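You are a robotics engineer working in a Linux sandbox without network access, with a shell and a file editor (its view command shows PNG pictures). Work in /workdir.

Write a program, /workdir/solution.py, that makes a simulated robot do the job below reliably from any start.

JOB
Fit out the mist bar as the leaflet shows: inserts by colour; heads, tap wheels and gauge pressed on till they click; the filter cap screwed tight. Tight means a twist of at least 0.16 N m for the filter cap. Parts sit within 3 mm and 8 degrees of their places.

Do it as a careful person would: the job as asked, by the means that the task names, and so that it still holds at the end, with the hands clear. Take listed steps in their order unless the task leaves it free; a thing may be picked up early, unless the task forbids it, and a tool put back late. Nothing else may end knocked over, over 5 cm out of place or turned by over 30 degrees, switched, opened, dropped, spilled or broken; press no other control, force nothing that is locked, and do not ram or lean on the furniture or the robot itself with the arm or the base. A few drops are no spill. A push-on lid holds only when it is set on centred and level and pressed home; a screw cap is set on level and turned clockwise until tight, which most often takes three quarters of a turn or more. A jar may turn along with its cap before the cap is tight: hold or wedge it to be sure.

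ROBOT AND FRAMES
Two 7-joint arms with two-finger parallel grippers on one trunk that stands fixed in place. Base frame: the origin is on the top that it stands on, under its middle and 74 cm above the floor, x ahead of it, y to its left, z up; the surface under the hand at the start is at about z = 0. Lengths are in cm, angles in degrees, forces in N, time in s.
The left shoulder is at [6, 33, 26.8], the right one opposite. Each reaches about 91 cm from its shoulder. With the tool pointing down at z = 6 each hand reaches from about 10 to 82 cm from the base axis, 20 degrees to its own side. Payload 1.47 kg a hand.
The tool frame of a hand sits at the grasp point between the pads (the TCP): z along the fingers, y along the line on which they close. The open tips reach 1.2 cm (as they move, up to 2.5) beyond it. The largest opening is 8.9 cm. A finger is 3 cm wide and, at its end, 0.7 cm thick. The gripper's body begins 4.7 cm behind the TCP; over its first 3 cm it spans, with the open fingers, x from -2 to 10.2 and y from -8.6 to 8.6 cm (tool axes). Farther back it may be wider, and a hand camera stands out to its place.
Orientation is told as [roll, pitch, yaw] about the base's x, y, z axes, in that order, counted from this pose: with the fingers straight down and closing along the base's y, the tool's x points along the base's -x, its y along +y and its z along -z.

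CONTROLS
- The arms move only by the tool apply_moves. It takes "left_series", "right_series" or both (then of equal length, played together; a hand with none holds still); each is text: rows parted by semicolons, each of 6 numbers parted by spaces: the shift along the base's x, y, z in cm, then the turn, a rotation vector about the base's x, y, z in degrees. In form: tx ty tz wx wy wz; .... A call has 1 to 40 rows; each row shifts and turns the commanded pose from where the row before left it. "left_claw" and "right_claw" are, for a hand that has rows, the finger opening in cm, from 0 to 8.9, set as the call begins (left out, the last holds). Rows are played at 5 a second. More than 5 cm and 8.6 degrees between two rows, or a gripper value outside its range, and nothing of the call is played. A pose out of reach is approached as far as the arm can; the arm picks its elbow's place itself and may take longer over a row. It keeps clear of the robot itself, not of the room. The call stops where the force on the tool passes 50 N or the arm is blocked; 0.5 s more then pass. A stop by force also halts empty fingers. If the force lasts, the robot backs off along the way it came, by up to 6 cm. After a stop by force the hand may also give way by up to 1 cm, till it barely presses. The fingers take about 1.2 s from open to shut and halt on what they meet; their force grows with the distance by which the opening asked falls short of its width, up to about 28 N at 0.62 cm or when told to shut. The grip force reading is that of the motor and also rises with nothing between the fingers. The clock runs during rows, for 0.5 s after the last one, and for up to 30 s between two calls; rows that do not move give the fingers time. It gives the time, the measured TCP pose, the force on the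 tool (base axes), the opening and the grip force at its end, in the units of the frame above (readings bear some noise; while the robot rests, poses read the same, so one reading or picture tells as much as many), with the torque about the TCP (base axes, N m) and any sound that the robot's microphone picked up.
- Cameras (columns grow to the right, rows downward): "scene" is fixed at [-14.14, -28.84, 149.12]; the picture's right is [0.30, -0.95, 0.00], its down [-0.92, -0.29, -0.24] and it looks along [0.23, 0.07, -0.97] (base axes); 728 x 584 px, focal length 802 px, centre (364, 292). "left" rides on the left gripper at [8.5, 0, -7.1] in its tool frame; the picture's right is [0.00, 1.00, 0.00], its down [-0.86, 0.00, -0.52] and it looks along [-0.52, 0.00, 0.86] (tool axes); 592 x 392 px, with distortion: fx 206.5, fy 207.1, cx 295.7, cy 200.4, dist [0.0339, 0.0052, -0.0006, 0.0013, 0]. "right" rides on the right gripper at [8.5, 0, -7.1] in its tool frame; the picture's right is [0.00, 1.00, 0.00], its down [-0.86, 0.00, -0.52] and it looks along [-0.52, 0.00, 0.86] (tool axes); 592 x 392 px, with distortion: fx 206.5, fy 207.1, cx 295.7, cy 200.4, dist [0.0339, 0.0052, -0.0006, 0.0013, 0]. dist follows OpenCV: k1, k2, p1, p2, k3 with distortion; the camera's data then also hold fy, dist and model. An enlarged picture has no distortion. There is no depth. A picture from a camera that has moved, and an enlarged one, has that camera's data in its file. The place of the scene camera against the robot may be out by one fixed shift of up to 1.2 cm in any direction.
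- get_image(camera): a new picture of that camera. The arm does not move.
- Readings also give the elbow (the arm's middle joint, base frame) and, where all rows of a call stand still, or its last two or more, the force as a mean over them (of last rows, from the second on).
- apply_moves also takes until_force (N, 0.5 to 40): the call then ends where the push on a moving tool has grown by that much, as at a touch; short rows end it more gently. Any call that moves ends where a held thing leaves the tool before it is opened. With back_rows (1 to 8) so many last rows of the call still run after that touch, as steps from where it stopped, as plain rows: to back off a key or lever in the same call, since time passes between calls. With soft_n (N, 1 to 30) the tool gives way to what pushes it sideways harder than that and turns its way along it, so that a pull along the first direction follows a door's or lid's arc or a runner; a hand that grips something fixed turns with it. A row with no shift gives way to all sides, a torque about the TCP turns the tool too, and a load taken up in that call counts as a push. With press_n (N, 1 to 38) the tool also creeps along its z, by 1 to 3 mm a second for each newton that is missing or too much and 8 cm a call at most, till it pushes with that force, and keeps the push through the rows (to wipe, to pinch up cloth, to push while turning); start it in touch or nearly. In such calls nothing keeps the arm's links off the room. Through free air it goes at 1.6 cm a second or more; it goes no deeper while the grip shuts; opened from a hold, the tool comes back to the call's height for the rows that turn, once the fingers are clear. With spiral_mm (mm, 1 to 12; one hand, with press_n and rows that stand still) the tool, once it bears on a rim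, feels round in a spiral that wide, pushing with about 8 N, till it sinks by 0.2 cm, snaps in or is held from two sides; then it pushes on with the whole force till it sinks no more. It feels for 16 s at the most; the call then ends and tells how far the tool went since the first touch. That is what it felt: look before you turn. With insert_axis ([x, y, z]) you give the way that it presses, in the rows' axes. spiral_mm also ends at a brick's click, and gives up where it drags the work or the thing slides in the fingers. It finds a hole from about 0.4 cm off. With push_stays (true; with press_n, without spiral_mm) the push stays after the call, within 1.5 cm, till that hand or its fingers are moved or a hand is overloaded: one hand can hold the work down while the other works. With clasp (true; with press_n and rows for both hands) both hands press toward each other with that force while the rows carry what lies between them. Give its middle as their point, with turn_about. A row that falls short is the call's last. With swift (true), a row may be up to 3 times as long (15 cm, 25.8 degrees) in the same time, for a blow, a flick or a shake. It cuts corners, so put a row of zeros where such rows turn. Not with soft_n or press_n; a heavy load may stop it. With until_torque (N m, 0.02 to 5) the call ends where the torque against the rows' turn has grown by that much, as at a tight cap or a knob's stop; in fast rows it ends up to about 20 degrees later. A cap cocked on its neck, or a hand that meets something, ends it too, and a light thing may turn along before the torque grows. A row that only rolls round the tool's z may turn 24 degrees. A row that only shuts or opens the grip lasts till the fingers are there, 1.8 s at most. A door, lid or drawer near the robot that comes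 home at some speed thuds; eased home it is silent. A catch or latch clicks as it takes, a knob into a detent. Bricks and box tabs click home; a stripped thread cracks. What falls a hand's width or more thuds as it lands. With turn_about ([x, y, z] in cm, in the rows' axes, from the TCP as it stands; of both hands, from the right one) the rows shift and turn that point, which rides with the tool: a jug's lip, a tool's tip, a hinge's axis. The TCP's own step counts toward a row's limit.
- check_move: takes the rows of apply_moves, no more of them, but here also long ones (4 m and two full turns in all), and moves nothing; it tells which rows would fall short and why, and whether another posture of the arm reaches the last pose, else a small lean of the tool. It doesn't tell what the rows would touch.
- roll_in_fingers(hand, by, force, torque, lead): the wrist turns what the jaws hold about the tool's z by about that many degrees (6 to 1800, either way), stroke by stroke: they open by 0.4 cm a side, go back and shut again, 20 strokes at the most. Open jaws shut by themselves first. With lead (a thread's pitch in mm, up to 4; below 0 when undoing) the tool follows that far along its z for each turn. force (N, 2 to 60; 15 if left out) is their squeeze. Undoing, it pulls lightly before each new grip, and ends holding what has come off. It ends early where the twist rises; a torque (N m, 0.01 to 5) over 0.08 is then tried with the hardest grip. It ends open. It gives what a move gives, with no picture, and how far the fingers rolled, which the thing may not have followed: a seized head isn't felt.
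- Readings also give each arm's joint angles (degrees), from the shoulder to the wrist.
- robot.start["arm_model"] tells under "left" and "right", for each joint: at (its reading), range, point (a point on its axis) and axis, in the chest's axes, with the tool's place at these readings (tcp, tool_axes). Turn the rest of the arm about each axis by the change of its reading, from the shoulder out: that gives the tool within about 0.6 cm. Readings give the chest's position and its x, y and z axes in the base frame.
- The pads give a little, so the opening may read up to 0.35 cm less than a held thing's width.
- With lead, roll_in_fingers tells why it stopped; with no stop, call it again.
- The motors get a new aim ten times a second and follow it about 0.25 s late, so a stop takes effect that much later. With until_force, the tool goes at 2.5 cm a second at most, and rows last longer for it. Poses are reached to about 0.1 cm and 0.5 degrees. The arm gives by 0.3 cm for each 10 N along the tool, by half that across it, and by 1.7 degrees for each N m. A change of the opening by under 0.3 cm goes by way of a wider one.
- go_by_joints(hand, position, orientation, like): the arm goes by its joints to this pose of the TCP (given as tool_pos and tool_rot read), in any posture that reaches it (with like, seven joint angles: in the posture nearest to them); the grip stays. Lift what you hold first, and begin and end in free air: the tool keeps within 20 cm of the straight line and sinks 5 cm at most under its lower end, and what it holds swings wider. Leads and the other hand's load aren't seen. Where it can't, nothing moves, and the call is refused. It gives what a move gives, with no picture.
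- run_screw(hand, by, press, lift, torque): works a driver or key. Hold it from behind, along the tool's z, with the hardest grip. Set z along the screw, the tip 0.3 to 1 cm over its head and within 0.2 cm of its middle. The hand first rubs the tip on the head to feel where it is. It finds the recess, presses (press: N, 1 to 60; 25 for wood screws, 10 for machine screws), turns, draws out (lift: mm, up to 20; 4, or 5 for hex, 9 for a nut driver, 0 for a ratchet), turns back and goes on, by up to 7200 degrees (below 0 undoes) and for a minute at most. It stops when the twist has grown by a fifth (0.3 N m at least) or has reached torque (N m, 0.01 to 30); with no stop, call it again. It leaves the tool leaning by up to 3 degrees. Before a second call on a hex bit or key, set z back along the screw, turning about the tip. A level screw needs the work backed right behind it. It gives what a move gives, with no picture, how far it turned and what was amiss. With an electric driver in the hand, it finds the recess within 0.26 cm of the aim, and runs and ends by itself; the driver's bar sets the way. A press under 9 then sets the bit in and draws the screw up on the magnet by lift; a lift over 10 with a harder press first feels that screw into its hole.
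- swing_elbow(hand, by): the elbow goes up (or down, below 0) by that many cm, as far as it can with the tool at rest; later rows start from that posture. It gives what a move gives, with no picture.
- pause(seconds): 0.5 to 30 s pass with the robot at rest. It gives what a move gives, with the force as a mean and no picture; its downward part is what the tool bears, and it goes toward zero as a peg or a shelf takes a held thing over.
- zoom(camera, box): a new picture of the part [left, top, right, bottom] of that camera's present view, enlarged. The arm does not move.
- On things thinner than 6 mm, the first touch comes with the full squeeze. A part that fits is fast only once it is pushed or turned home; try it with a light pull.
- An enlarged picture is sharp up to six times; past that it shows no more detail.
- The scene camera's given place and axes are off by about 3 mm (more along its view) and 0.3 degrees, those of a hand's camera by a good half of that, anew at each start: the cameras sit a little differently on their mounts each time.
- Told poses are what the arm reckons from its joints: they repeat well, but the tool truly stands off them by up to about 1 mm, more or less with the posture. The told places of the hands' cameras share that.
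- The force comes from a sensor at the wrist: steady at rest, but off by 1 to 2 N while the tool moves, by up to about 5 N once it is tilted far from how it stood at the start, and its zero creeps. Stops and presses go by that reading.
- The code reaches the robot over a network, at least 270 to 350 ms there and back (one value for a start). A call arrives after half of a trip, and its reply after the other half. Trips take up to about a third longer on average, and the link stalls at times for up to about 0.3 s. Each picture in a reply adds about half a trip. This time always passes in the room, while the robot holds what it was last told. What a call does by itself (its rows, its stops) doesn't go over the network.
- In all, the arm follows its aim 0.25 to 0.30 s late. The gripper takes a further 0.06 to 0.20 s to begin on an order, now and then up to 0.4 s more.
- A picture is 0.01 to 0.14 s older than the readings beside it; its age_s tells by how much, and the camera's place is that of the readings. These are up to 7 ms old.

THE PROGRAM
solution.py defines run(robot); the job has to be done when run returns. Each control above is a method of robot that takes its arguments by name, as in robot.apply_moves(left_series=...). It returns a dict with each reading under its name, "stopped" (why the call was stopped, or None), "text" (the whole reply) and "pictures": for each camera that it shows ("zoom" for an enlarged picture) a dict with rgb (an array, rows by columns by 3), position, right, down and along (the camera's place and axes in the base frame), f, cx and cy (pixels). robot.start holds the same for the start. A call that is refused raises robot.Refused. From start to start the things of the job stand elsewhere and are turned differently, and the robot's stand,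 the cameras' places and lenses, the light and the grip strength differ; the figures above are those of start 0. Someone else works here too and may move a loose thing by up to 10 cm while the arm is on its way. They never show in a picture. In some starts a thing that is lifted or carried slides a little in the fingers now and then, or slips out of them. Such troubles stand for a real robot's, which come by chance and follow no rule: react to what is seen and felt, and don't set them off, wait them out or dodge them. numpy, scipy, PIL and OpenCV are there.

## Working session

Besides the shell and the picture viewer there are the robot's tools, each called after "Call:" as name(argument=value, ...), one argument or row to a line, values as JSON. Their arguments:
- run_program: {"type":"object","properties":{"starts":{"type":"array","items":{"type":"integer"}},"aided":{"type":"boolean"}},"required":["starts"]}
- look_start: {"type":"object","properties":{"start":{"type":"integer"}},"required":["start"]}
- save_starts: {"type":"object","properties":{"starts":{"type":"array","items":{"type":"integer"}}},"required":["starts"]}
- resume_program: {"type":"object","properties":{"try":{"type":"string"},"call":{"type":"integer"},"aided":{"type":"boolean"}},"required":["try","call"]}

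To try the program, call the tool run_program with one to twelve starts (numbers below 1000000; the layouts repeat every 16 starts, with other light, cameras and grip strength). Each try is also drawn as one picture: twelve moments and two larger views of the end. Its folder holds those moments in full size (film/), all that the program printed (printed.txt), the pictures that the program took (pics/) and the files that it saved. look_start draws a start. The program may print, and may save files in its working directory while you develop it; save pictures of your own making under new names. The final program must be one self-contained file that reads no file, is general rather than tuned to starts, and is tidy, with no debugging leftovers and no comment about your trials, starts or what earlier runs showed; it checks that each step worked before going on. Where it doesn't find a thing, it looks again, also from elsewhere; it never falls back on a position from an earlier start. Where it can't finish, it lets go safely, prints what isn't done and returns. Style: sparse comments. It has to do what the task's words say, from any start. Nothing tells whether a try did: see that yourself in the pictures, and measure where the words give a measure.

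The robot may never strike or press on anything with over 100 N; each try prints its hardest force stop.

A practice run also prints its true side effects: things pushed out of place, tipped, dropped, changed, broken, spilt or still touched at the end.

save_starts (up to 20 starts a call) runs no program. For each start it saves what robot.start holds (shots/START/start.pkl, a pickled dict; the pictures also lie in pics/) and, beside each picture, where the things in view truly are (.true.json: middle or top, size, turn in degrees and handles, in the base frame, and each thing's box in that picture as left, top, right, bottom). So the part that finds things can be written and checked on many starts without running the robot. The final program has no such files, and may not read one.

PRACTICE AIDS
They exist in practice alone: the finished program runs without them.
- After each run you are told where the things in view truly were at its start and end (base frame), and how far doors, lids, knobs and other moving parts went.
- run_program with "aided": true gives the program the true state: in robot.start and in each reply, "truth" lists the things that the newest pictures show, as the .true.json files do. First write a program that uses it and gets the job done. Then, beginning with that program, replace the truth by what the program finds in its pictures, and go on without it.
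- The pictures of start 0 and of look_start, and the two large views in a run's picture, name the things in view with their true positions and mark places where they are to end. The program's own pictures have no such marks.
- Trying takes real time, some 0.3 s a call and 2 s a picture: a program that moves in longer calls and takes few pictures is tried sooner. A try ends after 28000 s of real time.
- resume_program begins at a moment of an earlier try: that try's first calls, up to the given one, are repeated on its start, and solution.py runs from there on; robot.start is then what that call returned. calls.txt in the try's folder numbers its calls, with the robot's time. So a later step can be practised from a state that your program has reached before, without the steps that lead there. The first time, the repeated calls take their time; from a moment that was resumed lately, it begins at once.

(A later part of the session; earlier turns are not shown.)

Call:
run_program(
  starts=[1,7,0,4,6,8,12,14],
)

```text
start 1: the program ran to its end; ended at 25 s after 62 calls; force stops 0; side effects: none; picture: runs/006_start1/film.png
truly, at the start (base frame, cm): mist bar middle [38.9, 19.1, 2.8], turned -87.0 degrees; red flow insert middle [24.1, -9.5, 2.4], turned 88.0 degrees; blue flow insert middle [33.3, -5.3, 2.4], turned -91.0 degrees; yellow flow insert middle [23.7, 0.8, 0.6], turned -166.0 degrees; blue flow insert middle [18.3, -26.7, 1.5], turned -173.0 degrees; red flow insert middle [32.7, -16.8, 2.4], turned -129.0 degrees; filter screen middle [28.8, 36.5, 2.1], turned -132.0 degrees; mist head middle [48.1, -21.5, 3.6], turned -82.0 degrees; tap wheel middle [27.6, 26.1, 0.9], turned -19.0 degrees; mist head middle [39.9, -18.3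, 3.6], turned 103.0 degrees; tap wheel middle [49.1, 43.4, 1.8], turned -8.0 degrees; mist head middle [19.1, 11.7, 2.7], turned 59.0 degrees; tap wheel middle [27.2, 19.3, 0.9], turned 18.0 degrees; mist head middle [11.6, -8.5, 2.7], turned -105.0 degrees; tap wheel middle [18.7, 49.3, 0.9], turned -20.0 degrees; mist head middle [25.8, 5.4, 2.7], turned 115.0 degrees
truly, at the end (base frame, cm): mist bar middle [38.9, 19.1, 2.8], turned -87.0 degrees; red flow insert middle [24.1, -9.5, 2.4], turned 88.0 degrees; blue flow insert middle [33.3, -5.3, 2.4], turned -91.0 degrees; yellow flow insert middle [23.7, 0.8, 0.6], turned -166.0 degrees; blue flow insert middle [18.3, -26.7, 1.5], turned -173.0 degrees; red flow insert middle [32.7, -16.8, 2.4], turned -129.0 degrees; filter screen middle [28.8, 36.5, 2.1], turned -132.0 degrees; mist head middle [48.1, -21.5, 3.6], turned -82.0 degrees; tap wheel middle [27.6, 26.1, 0.9], turned -19.0 degrees; mist head middle [39.9, -18.3, 3.6], turned 103.0 degrees; tap wheel middle [49.1, 43.4, 1.8], turned -8.0 degrees; mist head middle [19.1, 11.7, 2.7], turned 59.0 degrees; tap wheel middle [27.2, 19.3, 0.9], turned 18.0 degrees; mist head middle [11.6, -8.5, 2.7], turned -105.0 degrees; tap wheel middle [18.7, 49.3, 0.9], turned -20.0 degrees; mist head middle [25.8, 5.4, 2.7], turned 115.0 degrees
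, 0.0, 0.3] M [0.0, 0.02, 0.0] gap 8.87 0.2 q [14, -24, 5, 145, 2, 59, -3] []
180 0  r=17:  row 3 (row 3: joint 4 at its end (1 is at the shoulder); short by 1.0 cm and 0.0 degrees; another posture of th
180 -15  r=10:  row 4 (row 4: joint 4 at its end (1 is at the shoulder); short by 1.2 cm and 0.0 degrees; no clear posture reac
180 -30  r=8:  row 4 (row 4: the arm would meet the robot's body; short by 0.9 cm and 0.0 degrees; no clear posture reaches th
135 0  r=17:  row 4 (row 4: joint 4 at its end (1 is at the shoulder); short by 1.0 cm and 0.0 degrees; another posture of th
135 -30  r=12:  row 5 (row 5: the arm would meet the robot's body; short by 1.1 cm and 0.0 degrees; no clear posture reaches th
90 0  r=17:  row 5 (row 5: joint 4 at its end (1 is at the shoulder); short by 1.0 cm and 0.0 degrees; another posture of th
90 30  r=14:  row 5 (row 5: the arm would meet the robot's body; short by 2.0 cm and 0.0 degrees; no clear posture reaches th
90 -30  r=14:  row 5 (row 5: the arm would meet the robot's body; short by 3.1 cm and 0.0 degrees; no clear posture reaches th
45 0  r=17:  row 6 (row 6: the arm would meet the robot's body; short by 2.0 cm and 0.0 degrees; another posture of the arm 
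45 30  r=12:  row 7 (row 7: the arm would meet the robot's body; short by 1.7 cm and 0.0 degrees; no clear posture reaches th
45 50  r=12:  row 8 (row 8: the arm would meet the robot's body; short by 0.7 cm and 0.0 degrees; no clear posture reaches th
15 30  r=12:  row 8 (row 8: the arm would meet the robot's body; short by 0.4 cm and 0.0 degrees; no clear posture reaches th
15 45  r=9:  row 9 (row 9: the arm would meet the robot's body; short by 0.8 cm and 0.0 degrees; no clear posture reaches th
15 60  r=9:  row 9 (row 9: the arm would meet the robot's body; short by 0.6 cm and 0.0 degrees; no clear posture reaches th
270 0  r=17:  row 5 (row 5: joint 4 at its end (1 is at the shoulder); short by 1.0 cm and 0.0 degrees; another posture of th
225 -30  r=12:  row 5 (row 5: the arm would meet the robot's body; short by 0.4 cm and 0.0 degrees; no clear posture reaches th
315 50  r=12:  row 8 (row 8: the arm would meet the robot's body; short by 1.2 cm and 0.0 degrees; no clear posture reaches th
345 45  r=10:  row 9 (row 9: the arm would meet the robot's body; short by 0.6 cm and 0.0 degrees; no clear posture reaches th
345 60  r=10:  row 9 (row 9: the arm would meet the robot's body; short by 0.4 cm and 0.0 degrees; no clear posture reaches th
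t 61.630935192108154

start 7: the program ran to its end; ended at 19 s after 12 calls; force stops 0; side effects: none; picture: runs/006_start7/film.png
truly, at the start (base frame, cm): mist bar middle [43.1, 4.7, 2.8], turned -94.0 degrees; red flow insert middle [25.9, -31.0, 2.4], turned -178.0 degrees; blue flow insert middle [31.7, -25.6, 2.4], turned -137.0 degrees; yellow flow insert middle [11.6, -15.3, 1.5], turned -28.0 degrees; blue flow insert middle [18.0, -34.0, 1.5], turned -79.0 degrees; red flow insert middle [30.6, -30.9, 2.4], turned -104.0 degrees; filter screen middle [53.4, 30.5, 2.1], turned -88.0 degrees; mist head middle [20.6, 0.5, 2.7], turned 115.0 degrees; tap wheel middle [18.4, 18.4, 0.9], turned -115.0 degrees; mist head middle [44.2, -20.3, 3.6], turned 130.0 degrees; tap wheel middle [13.3, 41.0, 0.9], turned -152.0 degrees; mist head middle [41.6, -32.7, 3.6], turned -117.0 degrees; tap wheel middle [27.4, 17.8, 0.9], turned -127.0 degrees; mist head middle [29.4, -12.6, 2.7], turned 33.0 degrees; tap wheel middle [21.8, 45.4, 1.3], turned 13.0 degrees; mist head middle [15.8, -26.6, 2.7], turned -110.0 degrees
truly, at the end (base frame, cm): mist bar middle [43.1, 4.7, 2.8], turned -94.0 degrees; red flow insert middle [25.9, -31.0, 2.4], turned -178.0 degrees; blue flow insert middle [31.7, -25.6, 2.4], turned -137.0 degrees; yellow flow insert middle [11.6, -15.3, 1.5], turned -28.0 degrees; blue flow insert middle [18.0, -34.0, 1.5], turned -79.0 degrees; red flow insert middle [30.6, -30.9, 2.4], turned -104.0 degrees; filter screen middle [53.4, 30.5, 2.1], turned -88.0 degrees; mist head middle [20.6, 0.5, 2.7], turned 115.0 degrees; tap wheel middle [18.4, 18.4, 0.9], turned -115.0 degrees; mist head middle [44.2,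 -20.3, 3.6], turned 130.0 degrees; tap wheel middle [13.3, 41.0, 0.9], turned -152.0 degrees; mist head middle [41.6, -32.7, 3.6], turned -117.0 degrees; tap wheel middle [27.4, 17.8, 0.9], turned -127.0 degrees; mist head middle [29.4, -12.6, 2.7], turned 33.0 degrees; tap wheel middle [21.8, 45.4, 1.3], turned 13.0 degrees; mist head middle [15.8, -26.6, 2.7], turned -110.0 degrees
 2.7 [41.98, -21.99, 14.97] [0.0, 0.0, -103.8] F [-0.1, 0.0, 0.1] M [-0.01, -0.02, 0.0] gap 8.89 0.0 q [15, -12, 2, 143, 0, 48, -60] []
 5.9 [41.99, -21.99, 14.96] [0.0, 0.0, -103.8] F [-0.1, -0.2, -0.1] M [0.02, -0.02, 0.01] gap 5.49 0.1 q [15, -12, 2, 143, 0, 48, -60] []
 8.6 [41.99, -21.99, 14.96] [0.0, 0.0, -103.8] F [-0.2, 0.1, 0.0] M [-0.02, -0.04, 0.0] gap 3.48 0.0 q [15, -12, 2, 143, 0, 48, -60] []
 11.4 [41.99, -21.99, 14.96] [0.0, 0.0, -103.8] F [-0.2, 0.0, 0.0] M [0.0, -0.04, 0.0] gap 1.48 0.0 q [15, -12, 2, 143, 0, 48, -60] []
 14.6 [42.0, -22.02, 14.96] [-0.1, -0.1, 166.3] F [-0.5, -0.2, 0.1] M [0.03, -0.07, 0.0] gap 1.48 0.0 q [6, -12, 11, 143, 3, 48, 28] []
 18.1 [42.0, -22.02, 14.95] [-0.1, -0.1, 166.3] F [-0.3, -0.3, 0.1] M [0.05, -0.05, 0.0] gap 8.89 0.1 q [6, -12, 11, 143, 3, 48, 28] []

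start 0: the program ran to its end; ended at 20 s after 28 calls; force stops 0; side effects: none; picture: runs/006_start0/film.png
truly, at the start (base frame, cm): mist bar middle [38.8, -9.2, 2.8], turned -97.0 degrees; red flow insert middle [14.0, -45.0, 1.5], turned 55.0 degrees; blue flow insert middle [35.6, -37.2, 2.4], turned -95.0 degrees; blue flow insert middle [15.2, -49.8, 1.5], turned 44.0 degrees; red flow insert middle [35.9, -46.0, 2.4], turned -55.0 degrees; filter screen middle [12.5, 25.8, 2.1], turned 40.0 degrees; mist head middle [56.4, -50.1, 1.4], turned -140.0 degrees; tap wheel middle [31.2, 34.8, 0.9], turned -14.0 degrees; mist head middle [46.5, -33.0, 3.6], turned -150.0 degrees; tap wheel middle [36.4, 22.0, 1.8], turned 41.0 degrees; mist head middle [30.2, -45.6, 3.6], turned -17.0 degrees; tap wheel middle [24.7, -9.2, 0.9], turned -120.0 degrees; mist head middle [19.4, -15.6, 2.7], turned 15.0 degrees; tap wheel middle [45.1, 20.1, 1.8], turned -22.0 degrees; mist head middle [19.6, -39.6, 1.4], turned 88.0 degrees; tap wheel middle [11.8, 2.9, 0.9], turned -175.0 degrees
truly, at the end (base frame, cm): mist bar middle [38.8, -9.2, 2.8], turned -97.0 degrees; red flow insert middle [14.0, -45.0, 1.5], turned 55.0 degrees; blue flow insert middle [35.6, -37.2, 2.4], turned -95.0 degrees; yellow flow insert middle [20.8, -20.5, 1.5], turned 127.0 degrees; blue flow insert middle [15.2, -49.8, 1.5], turned 44.0 degrees; red flow insert middle [35.9, -46.0, 2.4], turned -55.0 degrees; filter screen middle [12.5, 25.8, 2.1], turned 40.0 degrees; mist head middle [56.4, -50.1, 1.4], turned -140.0 degrees; tap wheel middle [31.2, 34.8, 0.9], turned -14.0 degrees; mist head middle [46.5, -33.0, 3.6], turned -150.0 degrees; tap wheel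 middle [36.4, 22.0, 1.8], turned 41.0 degrees; mist head middle [30.2, -45.6, 3.6], turned -17.0 degrees; tap wheel middle [24.7, -9.2, 0.9], turned -120.0 degrees; mist head middle [19.4, -15.6, 2.7], turned 15.0 degrees; tap wheel middle [45.1, 20.1, 1.8], turned -22.0 degrees; mist head middle [19.6, -39.6, 1.4], turned 88.0 degrees
 1.9 [39.96, 38.01, 36.07] [-0.1, 0.0, 60.2] F [0.2, -0.1, 0.0] M [0.01, 0.03, 0.0] gap 8.88 0.1 q [9, -27, -13, 120, -6, 86, -122] []
 1.9 [40.0, -35.96, 36.0] [0.1, -0.1, 59.8] F [0.1, -0.1, 0.2] M [0.02, 0.03, 0.0] gap 8.88 0.2 q [-40, -30, 26, 120, 13, 88, 102] []
 7.2 [35.97, 40.05, 35.96] [0.0, 10.1, -180.0] F [0.1, 0.1, -0.1] M [-0.02, 0.02, -0.01] gap 8.88 0.0 q [-20, -41, 3, 133, 5, 79, -18] []
 7.2 [35.96, -38.03, 36.03] [-0.1, 9.9, -179.9] F [0.4, 0.1, 0.2] M [-0.01, 0.06, -0.01] gap 8.88 0.0 q [-10, -42, -1, 133, 1, 79, -11] []
 12.0 [39.97, 22.01, 36.02] [-0.1, 9.8, 89.7] F [0.1, -0.1, -0.2] M [0.0, 0.01, 0.0] gap 8.88 0.0 q [11, -25, 0, 121, 10, 83, -80] []
 12.0 [40.02, -21.93, 35.98] [-0.1, 10.0, -90.1] F [0.5, 0.2, 0.0] M [-0.03, 0.07, 0.01] gap 8.88 0.0 q [20, -25, -7, 121, 7, 82, -76] []
 16.8 [34.03, 16.03, 31.99] [-0.4, 15.0, 169.9] F [0.1, -0.2, -0.2] M [0.03, 0.02, 0.0] gap 8.88 0.0 q [-6, -49, 29, 140, 21, 70, 2] []
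 16.8 [33.91, -15.97, 31.92] [0.2, 15.0, -170.2] F [0.1, 0.2, -0.3] M [-0.02, -0.01, -0.01] gap 8.88 0.1 q [3, -46, 23, 141, 14, 68, 8] []
t 61.11264681816101

start 4: the program ran to its end; ended at 23 s after 28 calls; force stops 0; side effects: none; picture: runs/006_start4/film.png
truly, at the start (base frame, cm): mist bar middle [41.2, 19.7, 2.8], turned -86.0 degrees; red flow insert middle [11.9, -2.4, 1.5], turned 125.0 degrees; blue flow insert middle [28.4, -6.4, 2.4], turned 74.0 degrees; yellow flow insert middle [24.2, -2.7, 2.4], turned 61.0 degrees; blue flow insert middle [24.7, -25.7, 1.5], turned 102.0 degrees; red flow insert middle [35.6, -14.1, 2.4], turned -41.0 degrees; filter screen middle [28.9, 31.8, 2.1], turned -60.0 degrees; mist head middle [20.3, 10.2, 2.7], turned -102.0 degrees; tap wheel middle [24.5, 63.7, 1.2], turned 0.0 degrees; mist head middle [41.7, -7.2, 3.6], turned 5.0 degrees; tap wheel middle [54.6, 42.6, 0.9], turned 145.0 degrees; mist head middle [48.9, -20.6, 3.6], turned 7.0 degrees; tap wheel middle [49.8, 57.1, 1.8], turned 152.0 degrees; mist head middle [52.8, -11.9, 1.4], turned 89.0 degrees; tap wheel middle [8.0, 59.5, 0.9], turned 123.0 degrees; mist head middle [32.1, -19.7, 3.6], turned 102.0 degrees
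truly, at the end (base frame, cm): mist bar middle [41.2, 19.7, 2.8], turned -86.0 degrees; red flow insert middle [11.9, -2.4, 1.5], turned 125.0 degrees; blue flow insert middle [28.4, -6.4, 2.4], turned 74.0 degrees; yellow flow insert middle [24.2, -2.7, 2.4], turned 61.0 degrees; blue flow insert middle [24.7, -25.7, 1.5], turned 102.0 degrees; red flow insert middle [35.6, -14.1, 2.4], turned -41.0 degrees; filter screen middle [28.9, 31.8, 2.1], turned -60.0 degrees; mist head middle [20.3, 10.2, 2.7], turned -102.0 degrees; tap wheel middle [24.5, 63.7, 1.2], turned 0.0 degrees; mist head middle [41.7, -7.2, 3.6], turned 5.0 degrees; tap wheel middle [54.6, 42.6, 0.9], turned 145.0 degrees; mist head middle [48.9, -20.6, 3.6], turned 7.0 degrees; tap wheel middle [49.8, 57.1, 1.8], turned 152.0 degrees; mist head middle [52.8, -11.9, 1.4], turned 89.0 degrees; tap wheel middle [8.0, 59.5, 0.9], turned 123.0 degrees; mist head middle [32.1, -19.7, 3.6], turned 102.0 degrees
 2.6 [40.04, 38.0, 36.04] [0.2, -0.1, -60.0] F [-0.2, 0.0, -0.1] M [0.0, -0.03, 0.0] gap 8.9 0.1 q [-34, -28, 19, 120, 9, 86, 103] []
 2.6 [40.01, -36.03, 35.99] [-0.1, 0.2, -59.8] F [-0.1, 0.3, -0.5] M [-0.06, -0.01, 0.0] gap 8.9 0.1 q [16, -27, -16, 120, -7, 87, -118] []
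 8.4 [35.97, 40.03, 36.01] [0.0, 10.0, 179.7] F [0.4, -0.3, 0.2] M [0.07, 0.06, 0.01] gap 8.9 0.1 q [-5, -42, -7, 133, -3, 79, -10] []
 8.4 [36.04, -38.0, 36.0] [0.0, 9.8, -179.8] F [0.3, 0.3, -0.3] M [-0.05, 0.03, 0.0] gap 8.9 0.0 q [-13, -42, 1, 133, 3, 79, -12] []
 14.1 [40.0, 21.99, 36.03] [0.3, 9.9, 89.9] F [-0.3, 0.0, -0.1] M [-0.01, -0.03, 0.02] gap 8.9 0.0 q [27, -26, -12, 120, 5, 82, -75] []
 14.1 [40.03, -21.94, 35.98] [-0.3, 10.0, -90.0] F [0.1, -0.2, -0.2] M [0.03, 0.01, 0.0] gap 8.9 0.0 q [17, -25, -4, 120, 8, 83, -78] []
 19.6 [34.0, 15.98, 31.98] [0.1, 15.1, 170.0] F [0.4, -0.1, -0.1] M [0.06, 0.05, 0.01] gap 8.9 0.0 q [9, -45, 19, 141, 10, 67, 12] []
 19.6 [34.03, -16.02, 31.99] [0.1, 15.1, -170.0] F [0.1, 0.4, 0.0] M [-0.07, 0.0, -0.01] gap 8.9 0.0 q [1, -47, 24, 141, 16, 69, 6] []
t 62.177287340164185

start 6: the program ran to its end; ended at 23 s after 28 calls; force stops 0; side effects: none; picture: runs/006_start6/film.png
truly, at the start (base frame, cm): mist bar middle [40.0, -10.0, 2.8], turned -90.0 degrees; red flow insert middle [23.8, -39.8, 2.4], turned -157.0 degrees; blue flow insert middle [23.4, -13.5, 1.5], turned 102.0 degrees; yellow flow insert middle [24.8, -25.8, 1.5], turned 127.0 degrees; blue flow insert middle [26.5, -43.2, 2.4], turned -74.0 degrees; red flow insert middle [34.5, -38.7, 2.4], turned -104.0 degrees; filter screen middle [48.5, -7.4, 2.1], turned -64.0 degrees; mist head middle [19.9, -27.3, 2.7], turned 132.0 degrees; tap wheel middle [46.8, 31.9, 1.3], turned -63.0 degrees; mist head middle [23.5, -17.4, 2.7], turned 175.0 degrees; tap wheel middle [38.5, 38.0, 0.9], turned -109.0 degrees; mist head middle [29.8, -17.0, 2.7], turned 133.0 degrees; tap wheel middle [29.8, -2.4, 0.9], turned -10.0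 degrees; mist head middle [34.5, -34.0, 3.6], turned -93.0 degrees; tap wheel middle [27.8, 13.7, 1.8], turned -174.0 degrees; mist head middle [41.8, -47.2, 3.6], turned 149.0 degrees
truly, at the end (base frame, cm): mist bar middle [40.0, -10.0, 2.8], turned -90.0 degrees; red flow insert middle [23.8, -39.8, 2.4], turned -157.0 degrees; blue flow insert middle [23.4, -13.5, 1.5], turned 102.0 degrees; yellow flow insert middle [24.8, -25.8, 1.5], turned 127.0 degrees; blue flow insert middle [26.5, -43.2, 2.4], turned -74.0 degrees; red flow insert middle [34.5, -38.7, 2.4], turned -104.0 degrees; filter screen middle [48.5, -7.4, 2.1], turned -64.0 degrees; mist head middle [19.9, -27.3, 2.7], turned 132.0 degrees; tap wheel middle [46.8, 31.9, 1.3], turned -63.0 degrees; mist head middle [23.5, -17.4, 2.7], turned 175.0 degrees; tap wheel middle [38.5, 38.0, 0.9], turned -109.0 degrees; mist head middle [29.8, -17.0, 2.7], turned 133.0 degrees; tap wheel middle [29.8, -2.4, 0.9], turned -10.0 degrees; mist head middle [34.5, -34.0, 3.6], turned -93.0 degrees; tap wheel middle [27.8, 13.7, 1.8], turned -174.0 degrees; mist head middle [41.8, -47.2, 3.6], turned 149.0 degrees
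 2.6 [40.09, 37.92, 35.98] [-0.1, 0.0, 60.0] F [0.0, -0.1, -0.3] M [0.01, 0.0, 0.0] gap 8.87 0.1 q [25, -29, -24, 120, -12, 87, -116] []
 2.6 [40.0, -35.99, 36.0] [-0.1, 0.1, -60.0] F [0.1, -0.3, 0.0] M [0.05, 0.01, 0.0] gap 8.87 0.1 q [63, -43, -44, 118, -28, 96, -95] []
 8.4 [36.1, 39.85, 36.0] [0.1, 10.0, -179.8] F [0.2, 0.3, -0.2] M [-0.03, 0.02, -0.01] gap 8.87 0.1 q [-7, -41, -5, 133, -1, 78, -11] []
 8.4 [36.05, -38.02, 36.0] [-0.1, 9.8, -179.9] F [-0.3, 0.6, 0.6] M [-0.08, -0.04, -0.01] gap 8.87 0.0 q [23, -46, -21, 133, -16, 82, 8] []
 14.8 [40.04, 22.04, 36.04] [0.0, 9.9, 90.1] F [0.3, -0.1, -0.3] M [0.01, 0.04, -0.01] gap 8.87 0.0 q [24, -26, -10, 121, 5, 82, -75] []
 14.8 [39.97, -21.98, 36.01] [0.0, 10.1, -89.9] F [-0.2, 0.3, 0.1] M [-0.04, -0.04, 0.0] gap 8.87 0.0 q [60, -33, -35, 121, -10, 83, -60] []
 20.1 [33.97, 15.96, 32.01] [-0.1, 15.2, 170.0] F [0.2, 0.4, 0.0] M [-0.03, 0.02, -0.02] gap 8.87 0.2 q [8, -45, 20, 141, 11, 68, 11] []
 20.1 [33.91, -16.02, 32.05] [0.2, 15.0, -170.0] F [-0.2, 0.9, -0.2] M [-0.12, -0.05, -0.05] gap 8.87 0.0 q [36, -42, 0, 141, -8, 67, 28] []
t 63.15526986122131

start 8: the program ran to its end; ended at 21 s after 28 calls; force stops 0; side effects: none; picture: runs/006_start8/film.png
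truly, at the start (base frame, cm): mist bar middle [41.8, 0.5, 2.8], turned -89.0 degrees; red flow insert middle [14.8, -34.8, 1.5], turned -4.0 degrees; blue flow insert middle [32.1, -9.4, 1.5], turned 4.0 degrees; yellow flow insert middle [25.5, -28.8, 2.4], turned 85.0 degrees; blue flow insert middle [26.5, -45.3, 1.5], turned 24.0 degrees; red flow insert middle [32.0, -30.8, 2.4], turned -70.0 degrees; filter screen middle [21.0, 7.1, 2.1], turned -3.0 degrees; mist head middle [30.3, -37.8, 3.6], turned -112.0 degrees; tap wheel middle [38.2, 48.6, 0.9], turned -115.0 degrees; mist head middle [22.7, -1.1, 2.7], turned 114.0 degrees; tap wheel middle [47.0, 41.2, 1.8], turned -6.0 degrees; mist head middle [27.6, -7.1, 2.7], turned -132.0 degrees; tap wheel middle [17.8, 42.7, 0.9], turned -35.0 degrees; mist head middle [19.8, -23.5, 2.7], turned 179.0 degrees; tap wheel middle [38.7, 37.5, 1.8], turned -82.0 degrees; mist head middle [12.7, -25.4, 2.7], turned -146.0 degrees
truly, at the end (base frame, cm): mist bar middle [41.8, 0.5, 2.8], turned -89.0 degrees; red flow insert middle [14.8, -34.8, 1.5], turned -4.0 degrees; blue flow insert middle [32.1, -9.4, 1.5], turned 4.0 degrees; yellow flow insert middle [25.5, -28.8, 2.4], turned 85.0 degrees; blue flow insert middle [26.5, -45.3, 1.5], turned 24.0 degrees; red flow insert middle [32.0, -30.8, 2.4], turned -70.0 degrees; filter screen middle [21.0, 7.1, 2.1], turned -3.0 degrees; mist head middle [30.3, -37.8, 3.6], turned -112.0 degrees; tap wheel middle [38.2, 48.6, 0.9], turned -115.0 degrees; mist head middle [22.7, -1.1, 2.7], turned 114.0 degrees; tap wheel middle [47.0, 41.2, 1.8], turned -6.0 degrees; mist head middle [27.6, -7.1, 2.7], turned -132.0 degrees; tap wheel middle [17.8, 42.7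, 0.9], turned -35.0 degrees; mist head middle [19.8, -23.5, 2.7], turned 179.0 degrees; tap wheel middle [38.7, 37.5, 1.8], turned -82.0 degrees; mist head middle [12.7, -25.4, 2.7], turned -146.0 degrees
 1.5 [40.0, 37.99, 35.97] [0.1, 0.0, 60.3] F [-0.1, -0.1, 0.1] M [0.01, -0.03, 0.0] gap 8.88 0.0 q [51, -38, -40, 118, -24, 92, -103] []
 1.5 [40.02, -36.01, 35.96] [0.1, 0.0, -59.9] F [-0.4, -0.1, -0.2] M [0.01, -0.04, 0.01] gap 8.88 0.1 q [60, -42, -43, 119, -27, 94, -96] []
 7.2 [35.98, 39.98, 35.99] [0.0, 10.1, 180.0] F [-0.6, -0.7, 0.0] M [0.11, -0.1, 0.03] gap 8.88 0.0 q [12, -44, -17, 133, -12, 80, 0] []
 7.2 [36.0, -37.99, 36.0] [-0.2, 10.2, 179.8] F [0.1, 0.4, 0.0] M [-0.06, 0.01, -0.01] gap 8.88 0.1 q [21, -46, -20, 133, -15, 81, 7] []
 12.3 [39.98, 21.93, 36.05] [-0.1, 9.8, 89.9] F [0.6, 0.2, 0.6] M [-0.02, 0.1, -0.01] gap 8.88 0.1 q [48, -29, -27, 121, -4, 82, -66] []
 12.3 [40.02, -21.98, 35.99] [0.1, 9.7, -90.0] F [0.1, 0.3, 0.1] M [-0.06, 0.02, 0.0] gap 8.88 0.0 q [57, -32, -33, 121, -8, 82, -62] []
 17.4 [33.94, 16.0, 31.97] [-0.1, 15.3, 170.1] F [-0.7, -1.0, -0.1] M [0.15, -0.11, 0.05] gap 8.88 0.1 q [27, -42, 6, 142, -2, 66, 23] []
 17.4 [33.94, -16.01, 32.03] [-0.1, 15.2, -170.3] F [0.2, -0.3, 0.4] M [0.04, 0.04, 0.01] gap 8.88 0.1 q [34, -42, 1, 141, -6, 67, 27] []
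t 61.83667063713074

start 12: the program ran to its end; ended at 23 s after 28 calls; force stops 0; side effects: none; picture: runs/006_start12/film.png
truly, at the start (base frame, cm): mist bar middle [39.3, 9.5, 2.8], turned -86.0 degrees; blue flow insert middle [33.2, -13.3, 2.4], turned 22.0 degrees; yellow flow insert middle [22.3, -10.5, 1.5], turned -126.0 degrees; blue flow insert middle [27.4, -25.5, 2.4], turned -117.0 degrees; red flow insert middle [33.1, -21.5, 2.4], turned -90.0 degrees; filter screen middle [65.6, 28.6, 2.1], turned 64.0 degrees; mist head middle [60.0, -22.8, 2.7], turned 178.0 degrees; tap wheel middle [28.0, 22.4, 0.9], turned -108.0 degrees; mist head middle [48.0, -19.2, 3.6], turned 124.0 degrees; tap wheel middle [18.4, 32.4, 0.9], turned 117.0 degrees; mist head middle [13.5, -23.2, 2.7], turned 159.0 degrees; tap wheel middle [26.9, 54.4, 0.9], turned 24.0 degrees; mist head middle [24.0, 3.7, 2.7], turned -135.0 degrees; tap wheel middle [31.9, 37.6, 1.8], turned 96.0 degrees; mist head middle [15.4, -13.6, 2.7], turned -64.0 degrees; tap wheel middle [26.8, 40.3, 1.8], turned 17.0 degrees
truly, at the end (base frame, cm): mist bar middle [39.3, 9.5, 2.8], turned -86.0 degrees; red flow insert middle [7.1, -11.7, 1.5], turned -8.0 degrees; blue flow insert middle [33.2, -13.3, 2.4], turned 22.0 degrees; yellow flow insert middle [22.3, -10.5, 1.5], turned -126.0 degrees; blue flow insert middle [27.4, -25.5, 2.4], turned -117.0 degrees; red flow insert middle [33.1, -21.5, 2.4], turned -90.0 degrees; filter screen middle [65.6, 28.6, 2.1], turned 64.0 degrees; mist head middle [60.0, -22.8, 2.7], turned 178.0 degrees; tap wheel middle [28.0, 22.4, 0.9], turned -108.0 degrees; mist head middle [48.0, -19.2, 3.6], turned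 124.0 degrees; tap wheel middle [18.4, 32.4, 0.9], turned 117.0 degrees; mist head middle [13.5, -23.2, 2.7], turned 159.0 degrees; tap wheel middle [26.9, 54.4, 0.9], turned 24.0 degrees; mist head middle [24.0, 3.7, 2.7], turned -135.0 degrees; tap wheel middle [31.9, 37.6, 1.8], turned 96.0 degrees; mist head middle [15.4, -13.6, 2.7], turned -64.0 degrees
 2.4 [40.03, 38.0, 35.98] [-0.1, 0.0, -60.0] F [-0.4, 0.1, -0.1] M [0.0, -0.07, -0.01] gap 8.88 0.0 q [-49, -31, 30, 119, 15, 88, 96] []
 2.4 [40.02, -36.04, 36.0] [0.2, 0.2, -60.1] F [-0.2, 0.0, 0.0] M [-0.01, -0.02, 0.0] gap 8.88 0.0 q [23, -28, -21, 120, -9, 87, -115] []
 8.5 [35.98, 40.03, 36.01] [0.0, 9.9, 179.9] F [-0.6, -0.1, 0.4] M [0.02, -0.08, 0.0] gap 8.88 0.1 q [-19, -41, 2, 133, 4, 79, -18] []
 8.5 [36.02, -38.0, 35.98] [-0.1, 9.8, 180.0] F [0.2, -0.2, 0.0] M [0.03, 0.02, 0.02] gap 8.88 0.1 q [-8, -42, -2, 133, 1, 79, -10] []
 14.3 [40.04, 21.96, 35.97] [-0.1, 9.6, 89.8] F [-0.4, 0.2, 0.2] M [-0.02, -0.06, 0.01] gap 8.88 0.1 q [12, -25, 0, 121, 9, 83, -79] []
 14.3 [40.01, -21.97, 36.0] [-0.1, 10.0, -90.0] F [-0.3, -0.8, -0.1] M [0.13, -0.06, -0.01] gap 8.88 0.1 q [22, -26, -8, 121, 6, 82, -76] []
 19.9 [34.01, 15.96, 31.93] [0.0, 15.0, 170.2] F [-0.3, 0.2, 0.2] M [-0.02, -0.05, 0.0] gap 8.88 0.1 q [-4, -48, 27, 141, 19, 70, 4] []
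 19.9 [34.03, -16.01, 31.97] [0.2, 14.9, -170.1] F [0.1, -1.0, 0.2] M [0.16, 0.03, 0.06] gap 8.88 0.2 q [6, -45, 21, 141, 12, 68, 10] []
t 66.55548739433289

start 14: the program ran to its end; ended at 20 s after 28 calls; force stops 0; side effects: none; picture: runs/006_start14/film.png
truly, at the start (base frame, cm): mist bar middle [42.0, -4.7, 2.8], turned -86.0 degrees; red flow insert middle [29.1, -37.4, 2.4], turned -45.0 degrees; blue flow insert middle [25.6, -14.6, 1.5], turned -67.0 degrees; blue flow insert middle [18.7, -35.5, 1.5], turned 158.0 degrees; red flow insert middle [33.1, -36.5, 2.4], turned -90.0 degrees; filter screen middle [27.1, -10.2, 2.1], turned 47.0 degrees; mist head middle [30.7, -27.4, 3.6], turned 110.0 degrees; tap wheel middle [16.3, 30.7, 0.9], turned 96.0 degrees; mist head middle [53.1, -40.6, 1.4], turned 89.0 degrees; tap wheel middle [26.8, 22.8, 1.8], turned -90.0 degrees; mist head middle [16.3, -40.5, 2.7], turned -17.0 degrees; tap wheel middle [57.8, 21.6, 0.9], turned -56.0 degrees; mist head middle [12.6, -48.4, 2.7], turned -114.0 degrees; tap wheel middle [32.0, -2.3, 0.9], turned 90.0 degrees; mist head middle [54.3, -36.3, 1.4], turned 93.0 degrees; tap wheel middle [36.7, 22.9, 1.8], turned 65.0 degrees
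truly, at the end (base frame, cm): mist bar middle [42.0, -4.7, 2.8], turned -86.0 degrees; red flow insert middle [29.1, -37.4, 2.4], turned -45.0 degrees; blue flow insert middle [25.6, -14.6, 1.5], turned -67.0 degrees; yellow flow insert middle [12.5, -27.1, 1.5], turned -52.0 degrees; blue flow insert middle [18.7, -35.5, 1.5], turned 158.0 degrees; red flow insert middle [33.1, -36.5, 2.4], turned -90.0 degrees; filter screen middle [27.1, -10.2, 2.1], turned 47.0 degrees; mist head middle [30.7, -27.4, 3.6], turned 110.0 degrees; tap wheel middle [16.3, 30.7, 0.9], turned 96.0 degrees; mist head middle [53.1, -40.6, 1.4], turned 89.0 degrees; tap wheel middle [26.8, 22.8, 1.8], turned -90.0 degrees; mist head middle [16.3, -40.5, 2.7], turned -17.0 degrees; tap wheel middle [57.8, 21.6, 0.9], turned -56.0 degrees; mist head middle [12.6, -48.4, 2.7], turned -114.0 degrees; tap wheel middle [32.0, -2.3, 0.9], turned 90.0 degrees; mist head middle [54.3, -36.3, 1.4], turned 93.0 degrees
 1.9 [39.95, 38.0, 36.03] [-0.1, -0.2, 60.1] F [-0.2, 0.0, 0.0] M [0.01, -0.04, 0.0] gap 8.87 0.1 q [27, -30, -26, 120, -12, 87, -115] []
 1.9 [39.98, -36.01, 36.03] [0.2, -0.1, -60.1] F [0.1, 0.0, -0.2] M [0.0, 0.02, 0.0] gap 8.87 0.1 q [14, -27, -14, 120, -7, 86, -118] []
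 7.2 [36.03, 40.0, 36.02] [0.2, 9.9, -179.9] F [0.0, -0.1, -0.1] M [0.02, -0.01, -0.01] gap 8.87 0.0 q [-6, -41, -6, 133, -2, 79, -10] []
 7.2 [35.99, -38.02, 35.97] [0.0, 10.1, 179.9] F [-0.2, 1.0, 0.2] M [-0.15, -0.02, -0.03] gap 8.87 0.0 q [-14, -42, 2, 134, 4, 79, -13] []
 12.1 [39.98, 21.92, 36.0] [-0.3, 9.8, 89.8] F [-0.2, 0.1, -0.2] M [-0.01, -0.03, 0.0] gap 8.87 0.0 q [26, -26, -11, 121, 5, 82, -75] []
 12.1 [39.98, -21.89, 35.97] [-0.1, 9.8, -89.8] F [0.1, 0.2, -0.3] M [-0.03, 0.0, 0.0] gap 8.87 0.1 q [14, -25, -2, 120, 9, 83, -79] []
 16.9 [33.98, 15.98, 31.97] [0.1, 14.9, 170.2] F [-0.3, -0.1, -0.3] M [0.02, -0.06, 0.01] gap 8.87 0.1 q [9, -45, 19, 141, 11, 68, 12] []
 16.9 [33.96, -15.99, 32.01] [0.1, 15.3, -170.0] F [-0.7, 0.8, 0.0] M [-0.11, -0.1, -0.04] gap 8.87 0.0 q [-2, -48, 26, 141, 18, 69, 5] []
t 57.38976836204529
```

```bash
cd /workdir; cat runs/006_start1/printed.txt | cut -c1-150;  cat runs/006_start{7,0}/printed.txt | cut -c1-180; tail -qn1 runs/006*/printed.txt | cut -c1-50
```

```text
 2.6 [38.02, -22.03, 20.02] [0.0, 0.0, -160.1] F [0.1, 0.0, 0.3] M [0.0, 0.02, 0.0] gap 8.87 0.2 q [14, -24, 5, 145, 2, 59, -3] []
180 0  r=17:  row 3 (row 3: joint 4 at its end (1 is at the shoulder); short by 1.0 cm and 0.0 degrees; another posture of th
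180 -15  r=10:  row 4 (row 4: joint 4 at its end (1 is at the shoulder); short by 1.2 cm and 0.0 degrees; no clear posture reac
180 -30  r=8:  row 4 (row 4: the arm would meet the robot's body; short by 0.9 cm and 0.0 degrees; no clear posture reaches th
135 0  r=17:  row 4 (row 4: joint 4 at its end (1 is at the shoulder); short by 1.0 cm and 0.0 degrees; another posture of th
135 -30  r=12:  row 5 (row 5: the arm would meet the robot's body; short by 1.1 cm and 0.0 degrees; no clear posture reaches th
90 0  r=17:  row 5 (row 5: joint 4 at its end (1 is at the shoulder); short by 1.0 cm and 0.0 degrees; another posture of th
90 30  r=14:  row 5 (row 5: the arm would meet the robot's body; short by 2.0 cm and 0.0 degrees; no clear posture reaches th
90 -30  r=14:  row 5 (row 5: the arm would meet the robot's body; short by 3.1 cm and 0.0 degrees; no clear posture reaches th
45 0  r=17:  row 6 (row 6: the arm would meet the robot's body; short by 2.0 cm and 0.0 degrees; another posture of the arm 
45 30  r=12:  row 7 (row 7: the arm would meet the robot's body; short by 1.7 cm and 0.0 degrees; no clear posture reaches th
45 50  r=12:  row 8 (row 8: the arm would meet the robot's body; short by 0.7 cm and 0.0 degrees; no clear posture reaches th
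15 30  r=12:  row 8 (row 8: the arm would meet the robot's body; short by 0.4 cm and 0.0 degrees; no clear posture reaches th
15 45  r=9:  row 9 (row 9: the arm would meet the robot's body; short by 0.8 cm and 0.0 degrees; no clear posture reaches th
15 60  r=9:  row 9 (row 9: the arm would meet the robot's body; short by 0.6 cm and 0.0 degrees; no clear posture reaches th
270 0  r=17:  row 5 (row 5: joint 4 at its end (1 is at the shoulder); short by 1.0 cm and 0.0 degrees; another posture of th
225 -30  r=12:  row 5 (row 5: the arm would meet the robot's body; short by 0.4 cm and 0.0 degrees; no clear posture reaches th
315 50  r=12:  row 8 (row 8: the arm would meet the robot's body; short by 1.2 cm and 0.0 degrees; no clear posture reaches th
345 45  r=10:  row 9 (row 9: the arm would meet the robot's body; short by 0.6 cm and 0.0 degrees; no clear posture reaches th
345 60  r=10:  row 9 (row 9: the arm would meet the robot's body; short by 0.4 cm and 0.0 degrees; no clear posture reaches th
t 61.630935192108154
 2.7 [41.98, -21.99, 14.97] [0.0, 0.0, -103.8] F [-0.1, 0.0, 0.1] M [-0.01, -0.02, 0.0] gap 8.89 0.0 q [15, -12, 2, 143, 0, 48, -60] []
 5.9 [41.99, -21.99, 14.96] [0.0, 0.0, -103.8] F [-0.1, -0.2, -0.1] M [0.02, -0.02, 0.01] gap 5.49 0.1 q [15, -12, 2, 143, 0, 48, -60] []
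 8.6 [41.99, -21.99, 14.96] [0.0, 0.0, -103.8] F [-0.2, 0.1, 0.0] M [-0.02, -0.04, 0.0] gap 3.48 0.0 q [15, -12, 2, 143, 0, 48, -60] []
 11.4 [41.99, -21.99, 14.96] [0.0, 0.0, -103.8] F [-0.2, 0.0, 0.0] M [0.0, -0.04, 0.0] gap 1.48 0.0 q [15, -12, 2, 143, 0, 48, -60] []
 14.6 [42.0, -22.02, 14.96] [-0.1, -0.1, 166.3] F [-0.5, -0.2, 0.1] M [0.03, -0.07, 0.0] gap 1.48 0.0 q [6, -12, 11, 143, 3, 48, 28] []
 18.1 [42.0, -22.02, 14.95] [-0.1, -0.1, 166.3] F [-0.3, -0.3, 0.1] M [0.05, -0.05, 0.0] gap 8.89 0.1 q [6, -12, 11, 143, 3, 48, 28] []
 1.9 [39.96, 38.01, 36.07] [-0.1, 0.0, 60.2] F [0.2, -0.1, 0.0] M [0.01, 0.03, 0.0] gap 8.88 0.1 q [9, -27, -13, 120, -6, 86, -122] []
 1.9 [40.0, -35.96, 36.0] [0.1, -0.1, 59.8] F [0.1, -0.1, 0.2] M [0.02, 0.03, 0.0] gap 8.88 0.2 q [-40, -30, 26, 120, 13, 88, 102] []
 7.2 [35.97, 40.05, 35.96] [0.0, 10.1, -180.0] F [0.1, 0.1, -0.1] M [-0.02, 0.02, -0.01] gap 8.88 0.0 q [-20, -41, 3, 133, 5, 79, -18] []
 7.2 [35.96, -38.03, 36.03] [-0.1, 9.9, -179.9] F [0.4, 0.1, 0.2] M [-0.01, 0.06, -0.01] gap 8.88 0.0 q [-10, -42, -1, 133, 1, 79, -11] []
 12.0 [39.97, 22.01, 36.02] [-0.1, 9.8, 89.7] F [0.1, -0.1, -0.2] M [0.0, 0.01, 0.0] gap 8.88 0.0 q [11, -25, 0, 121, 10, 83, -80] []
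 12.0 [40.02, -21.93, 35.98] [-0.1, 10.0, -90.1] F [0.5, 0.2, 0.0] M [-0.03, 0.07, 0.01] gap 8.88 0.0 q [20, -25, -7, 121, 7, 82, -76] []
 16.8 [34.03, 16.03, 31.99] [-0.4, 15.0, 169.9] F [0.1, -0.2, -0.2] M [0.03, 0.02, 0.0] gap 8.88 0.0 q [-6, -49, 29, 140, 21, 70, 2] []
 16.8 [33.91, -15.97, 31.92] [0.2, 15.0, -170.2] F [0.1, 0.2, -0.3] M [-0.02, -0.01, -0.01] gap 8.88 0.1 q [3, -46, 23, 141, 14, 68, 8] []
t 61.11264681816101
t 61.11264681816101
t 61.630935192108154
t 66.55548739433289
t 57.38976836204529
t 62.177287340164185
t 63.15526986122131
 18.1 [42.0, -22.02, 14.95] [-0.1, -0.1, 166.3] F 
t 61.83667063713074
```

```bash
cd /workdir; python3 -c "
import cv2, numpy as np, glob,json
fs=sorted(glob.glob('runs/006_start7/pics/*zoom*.png'))
ims=[]
e=np.array([np.cos(np.radians(-14)),np.sin(np.radians(-14)),0])
for f in [fs[i] for i in (0,2,4)]:
    im=cv2.imread(f); c=json.load(open(f[:-3]+'json'))
    X,Z=np.meshgrid(np.arange(-11,12,1/26),np.arange(22,-4,-1/26))
    P=np.array([42,-22,15])+X[...,None]*e+Z[...,None]*np.array([0,0,1])-c['position']
    d=P@c['along'];u=c['cx']+c['f']*(P@c['right'])/d;v=c['cy']+c['f']*(P@c['down'])/d
    o=cv2.remap(im,u.astype('f4'),v.astype('f4'),cv2.INTER_CUBIC)
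    o=(255*(o/255.)**.7).astype('u1')
    for k in range(-10,12,2): cv2.line(o,((k+11)*26,0),((k+11)*26,700),(0,255,255) if k==0 else (0,160,0),1)
    for k in range(-2,22,2): cv2.line(o,(0,(22-k)*26),(700,(22-k)*26),(0,255,255) if k==0 else (0,160,0),1)
    ims.append(o)
cv2.imwrite('/tmp/m.png',np.hstack(ims))
fs=sorted(glob.glob('runs/006_start14/pics/*.png'))[3:]
ims=[cv2.imread(f) for f in fs]
cv2.imwrite('/tmp/m1.png',np.vstack([np.hstack(ims[k*3:k*3+3]) for k in (2,3,5)]))
"
```

```text
Traceback (most recent call last):
  File "<string>", line 19, in <module>
    cv2.imwrite('/tmp/m1.png',np.vstack([np.hstack(ims[k*3:k*3+3]) for k in (2,3,5)]))
                                         ~~~~~~~~~^^^^^^^^^^^^^^^^
ValueError: all the input array dimensions except for the concatenation axis must match exactly, but along dimension 0, the array at index 0 has size 392 and the array at index 1 has size 393
```

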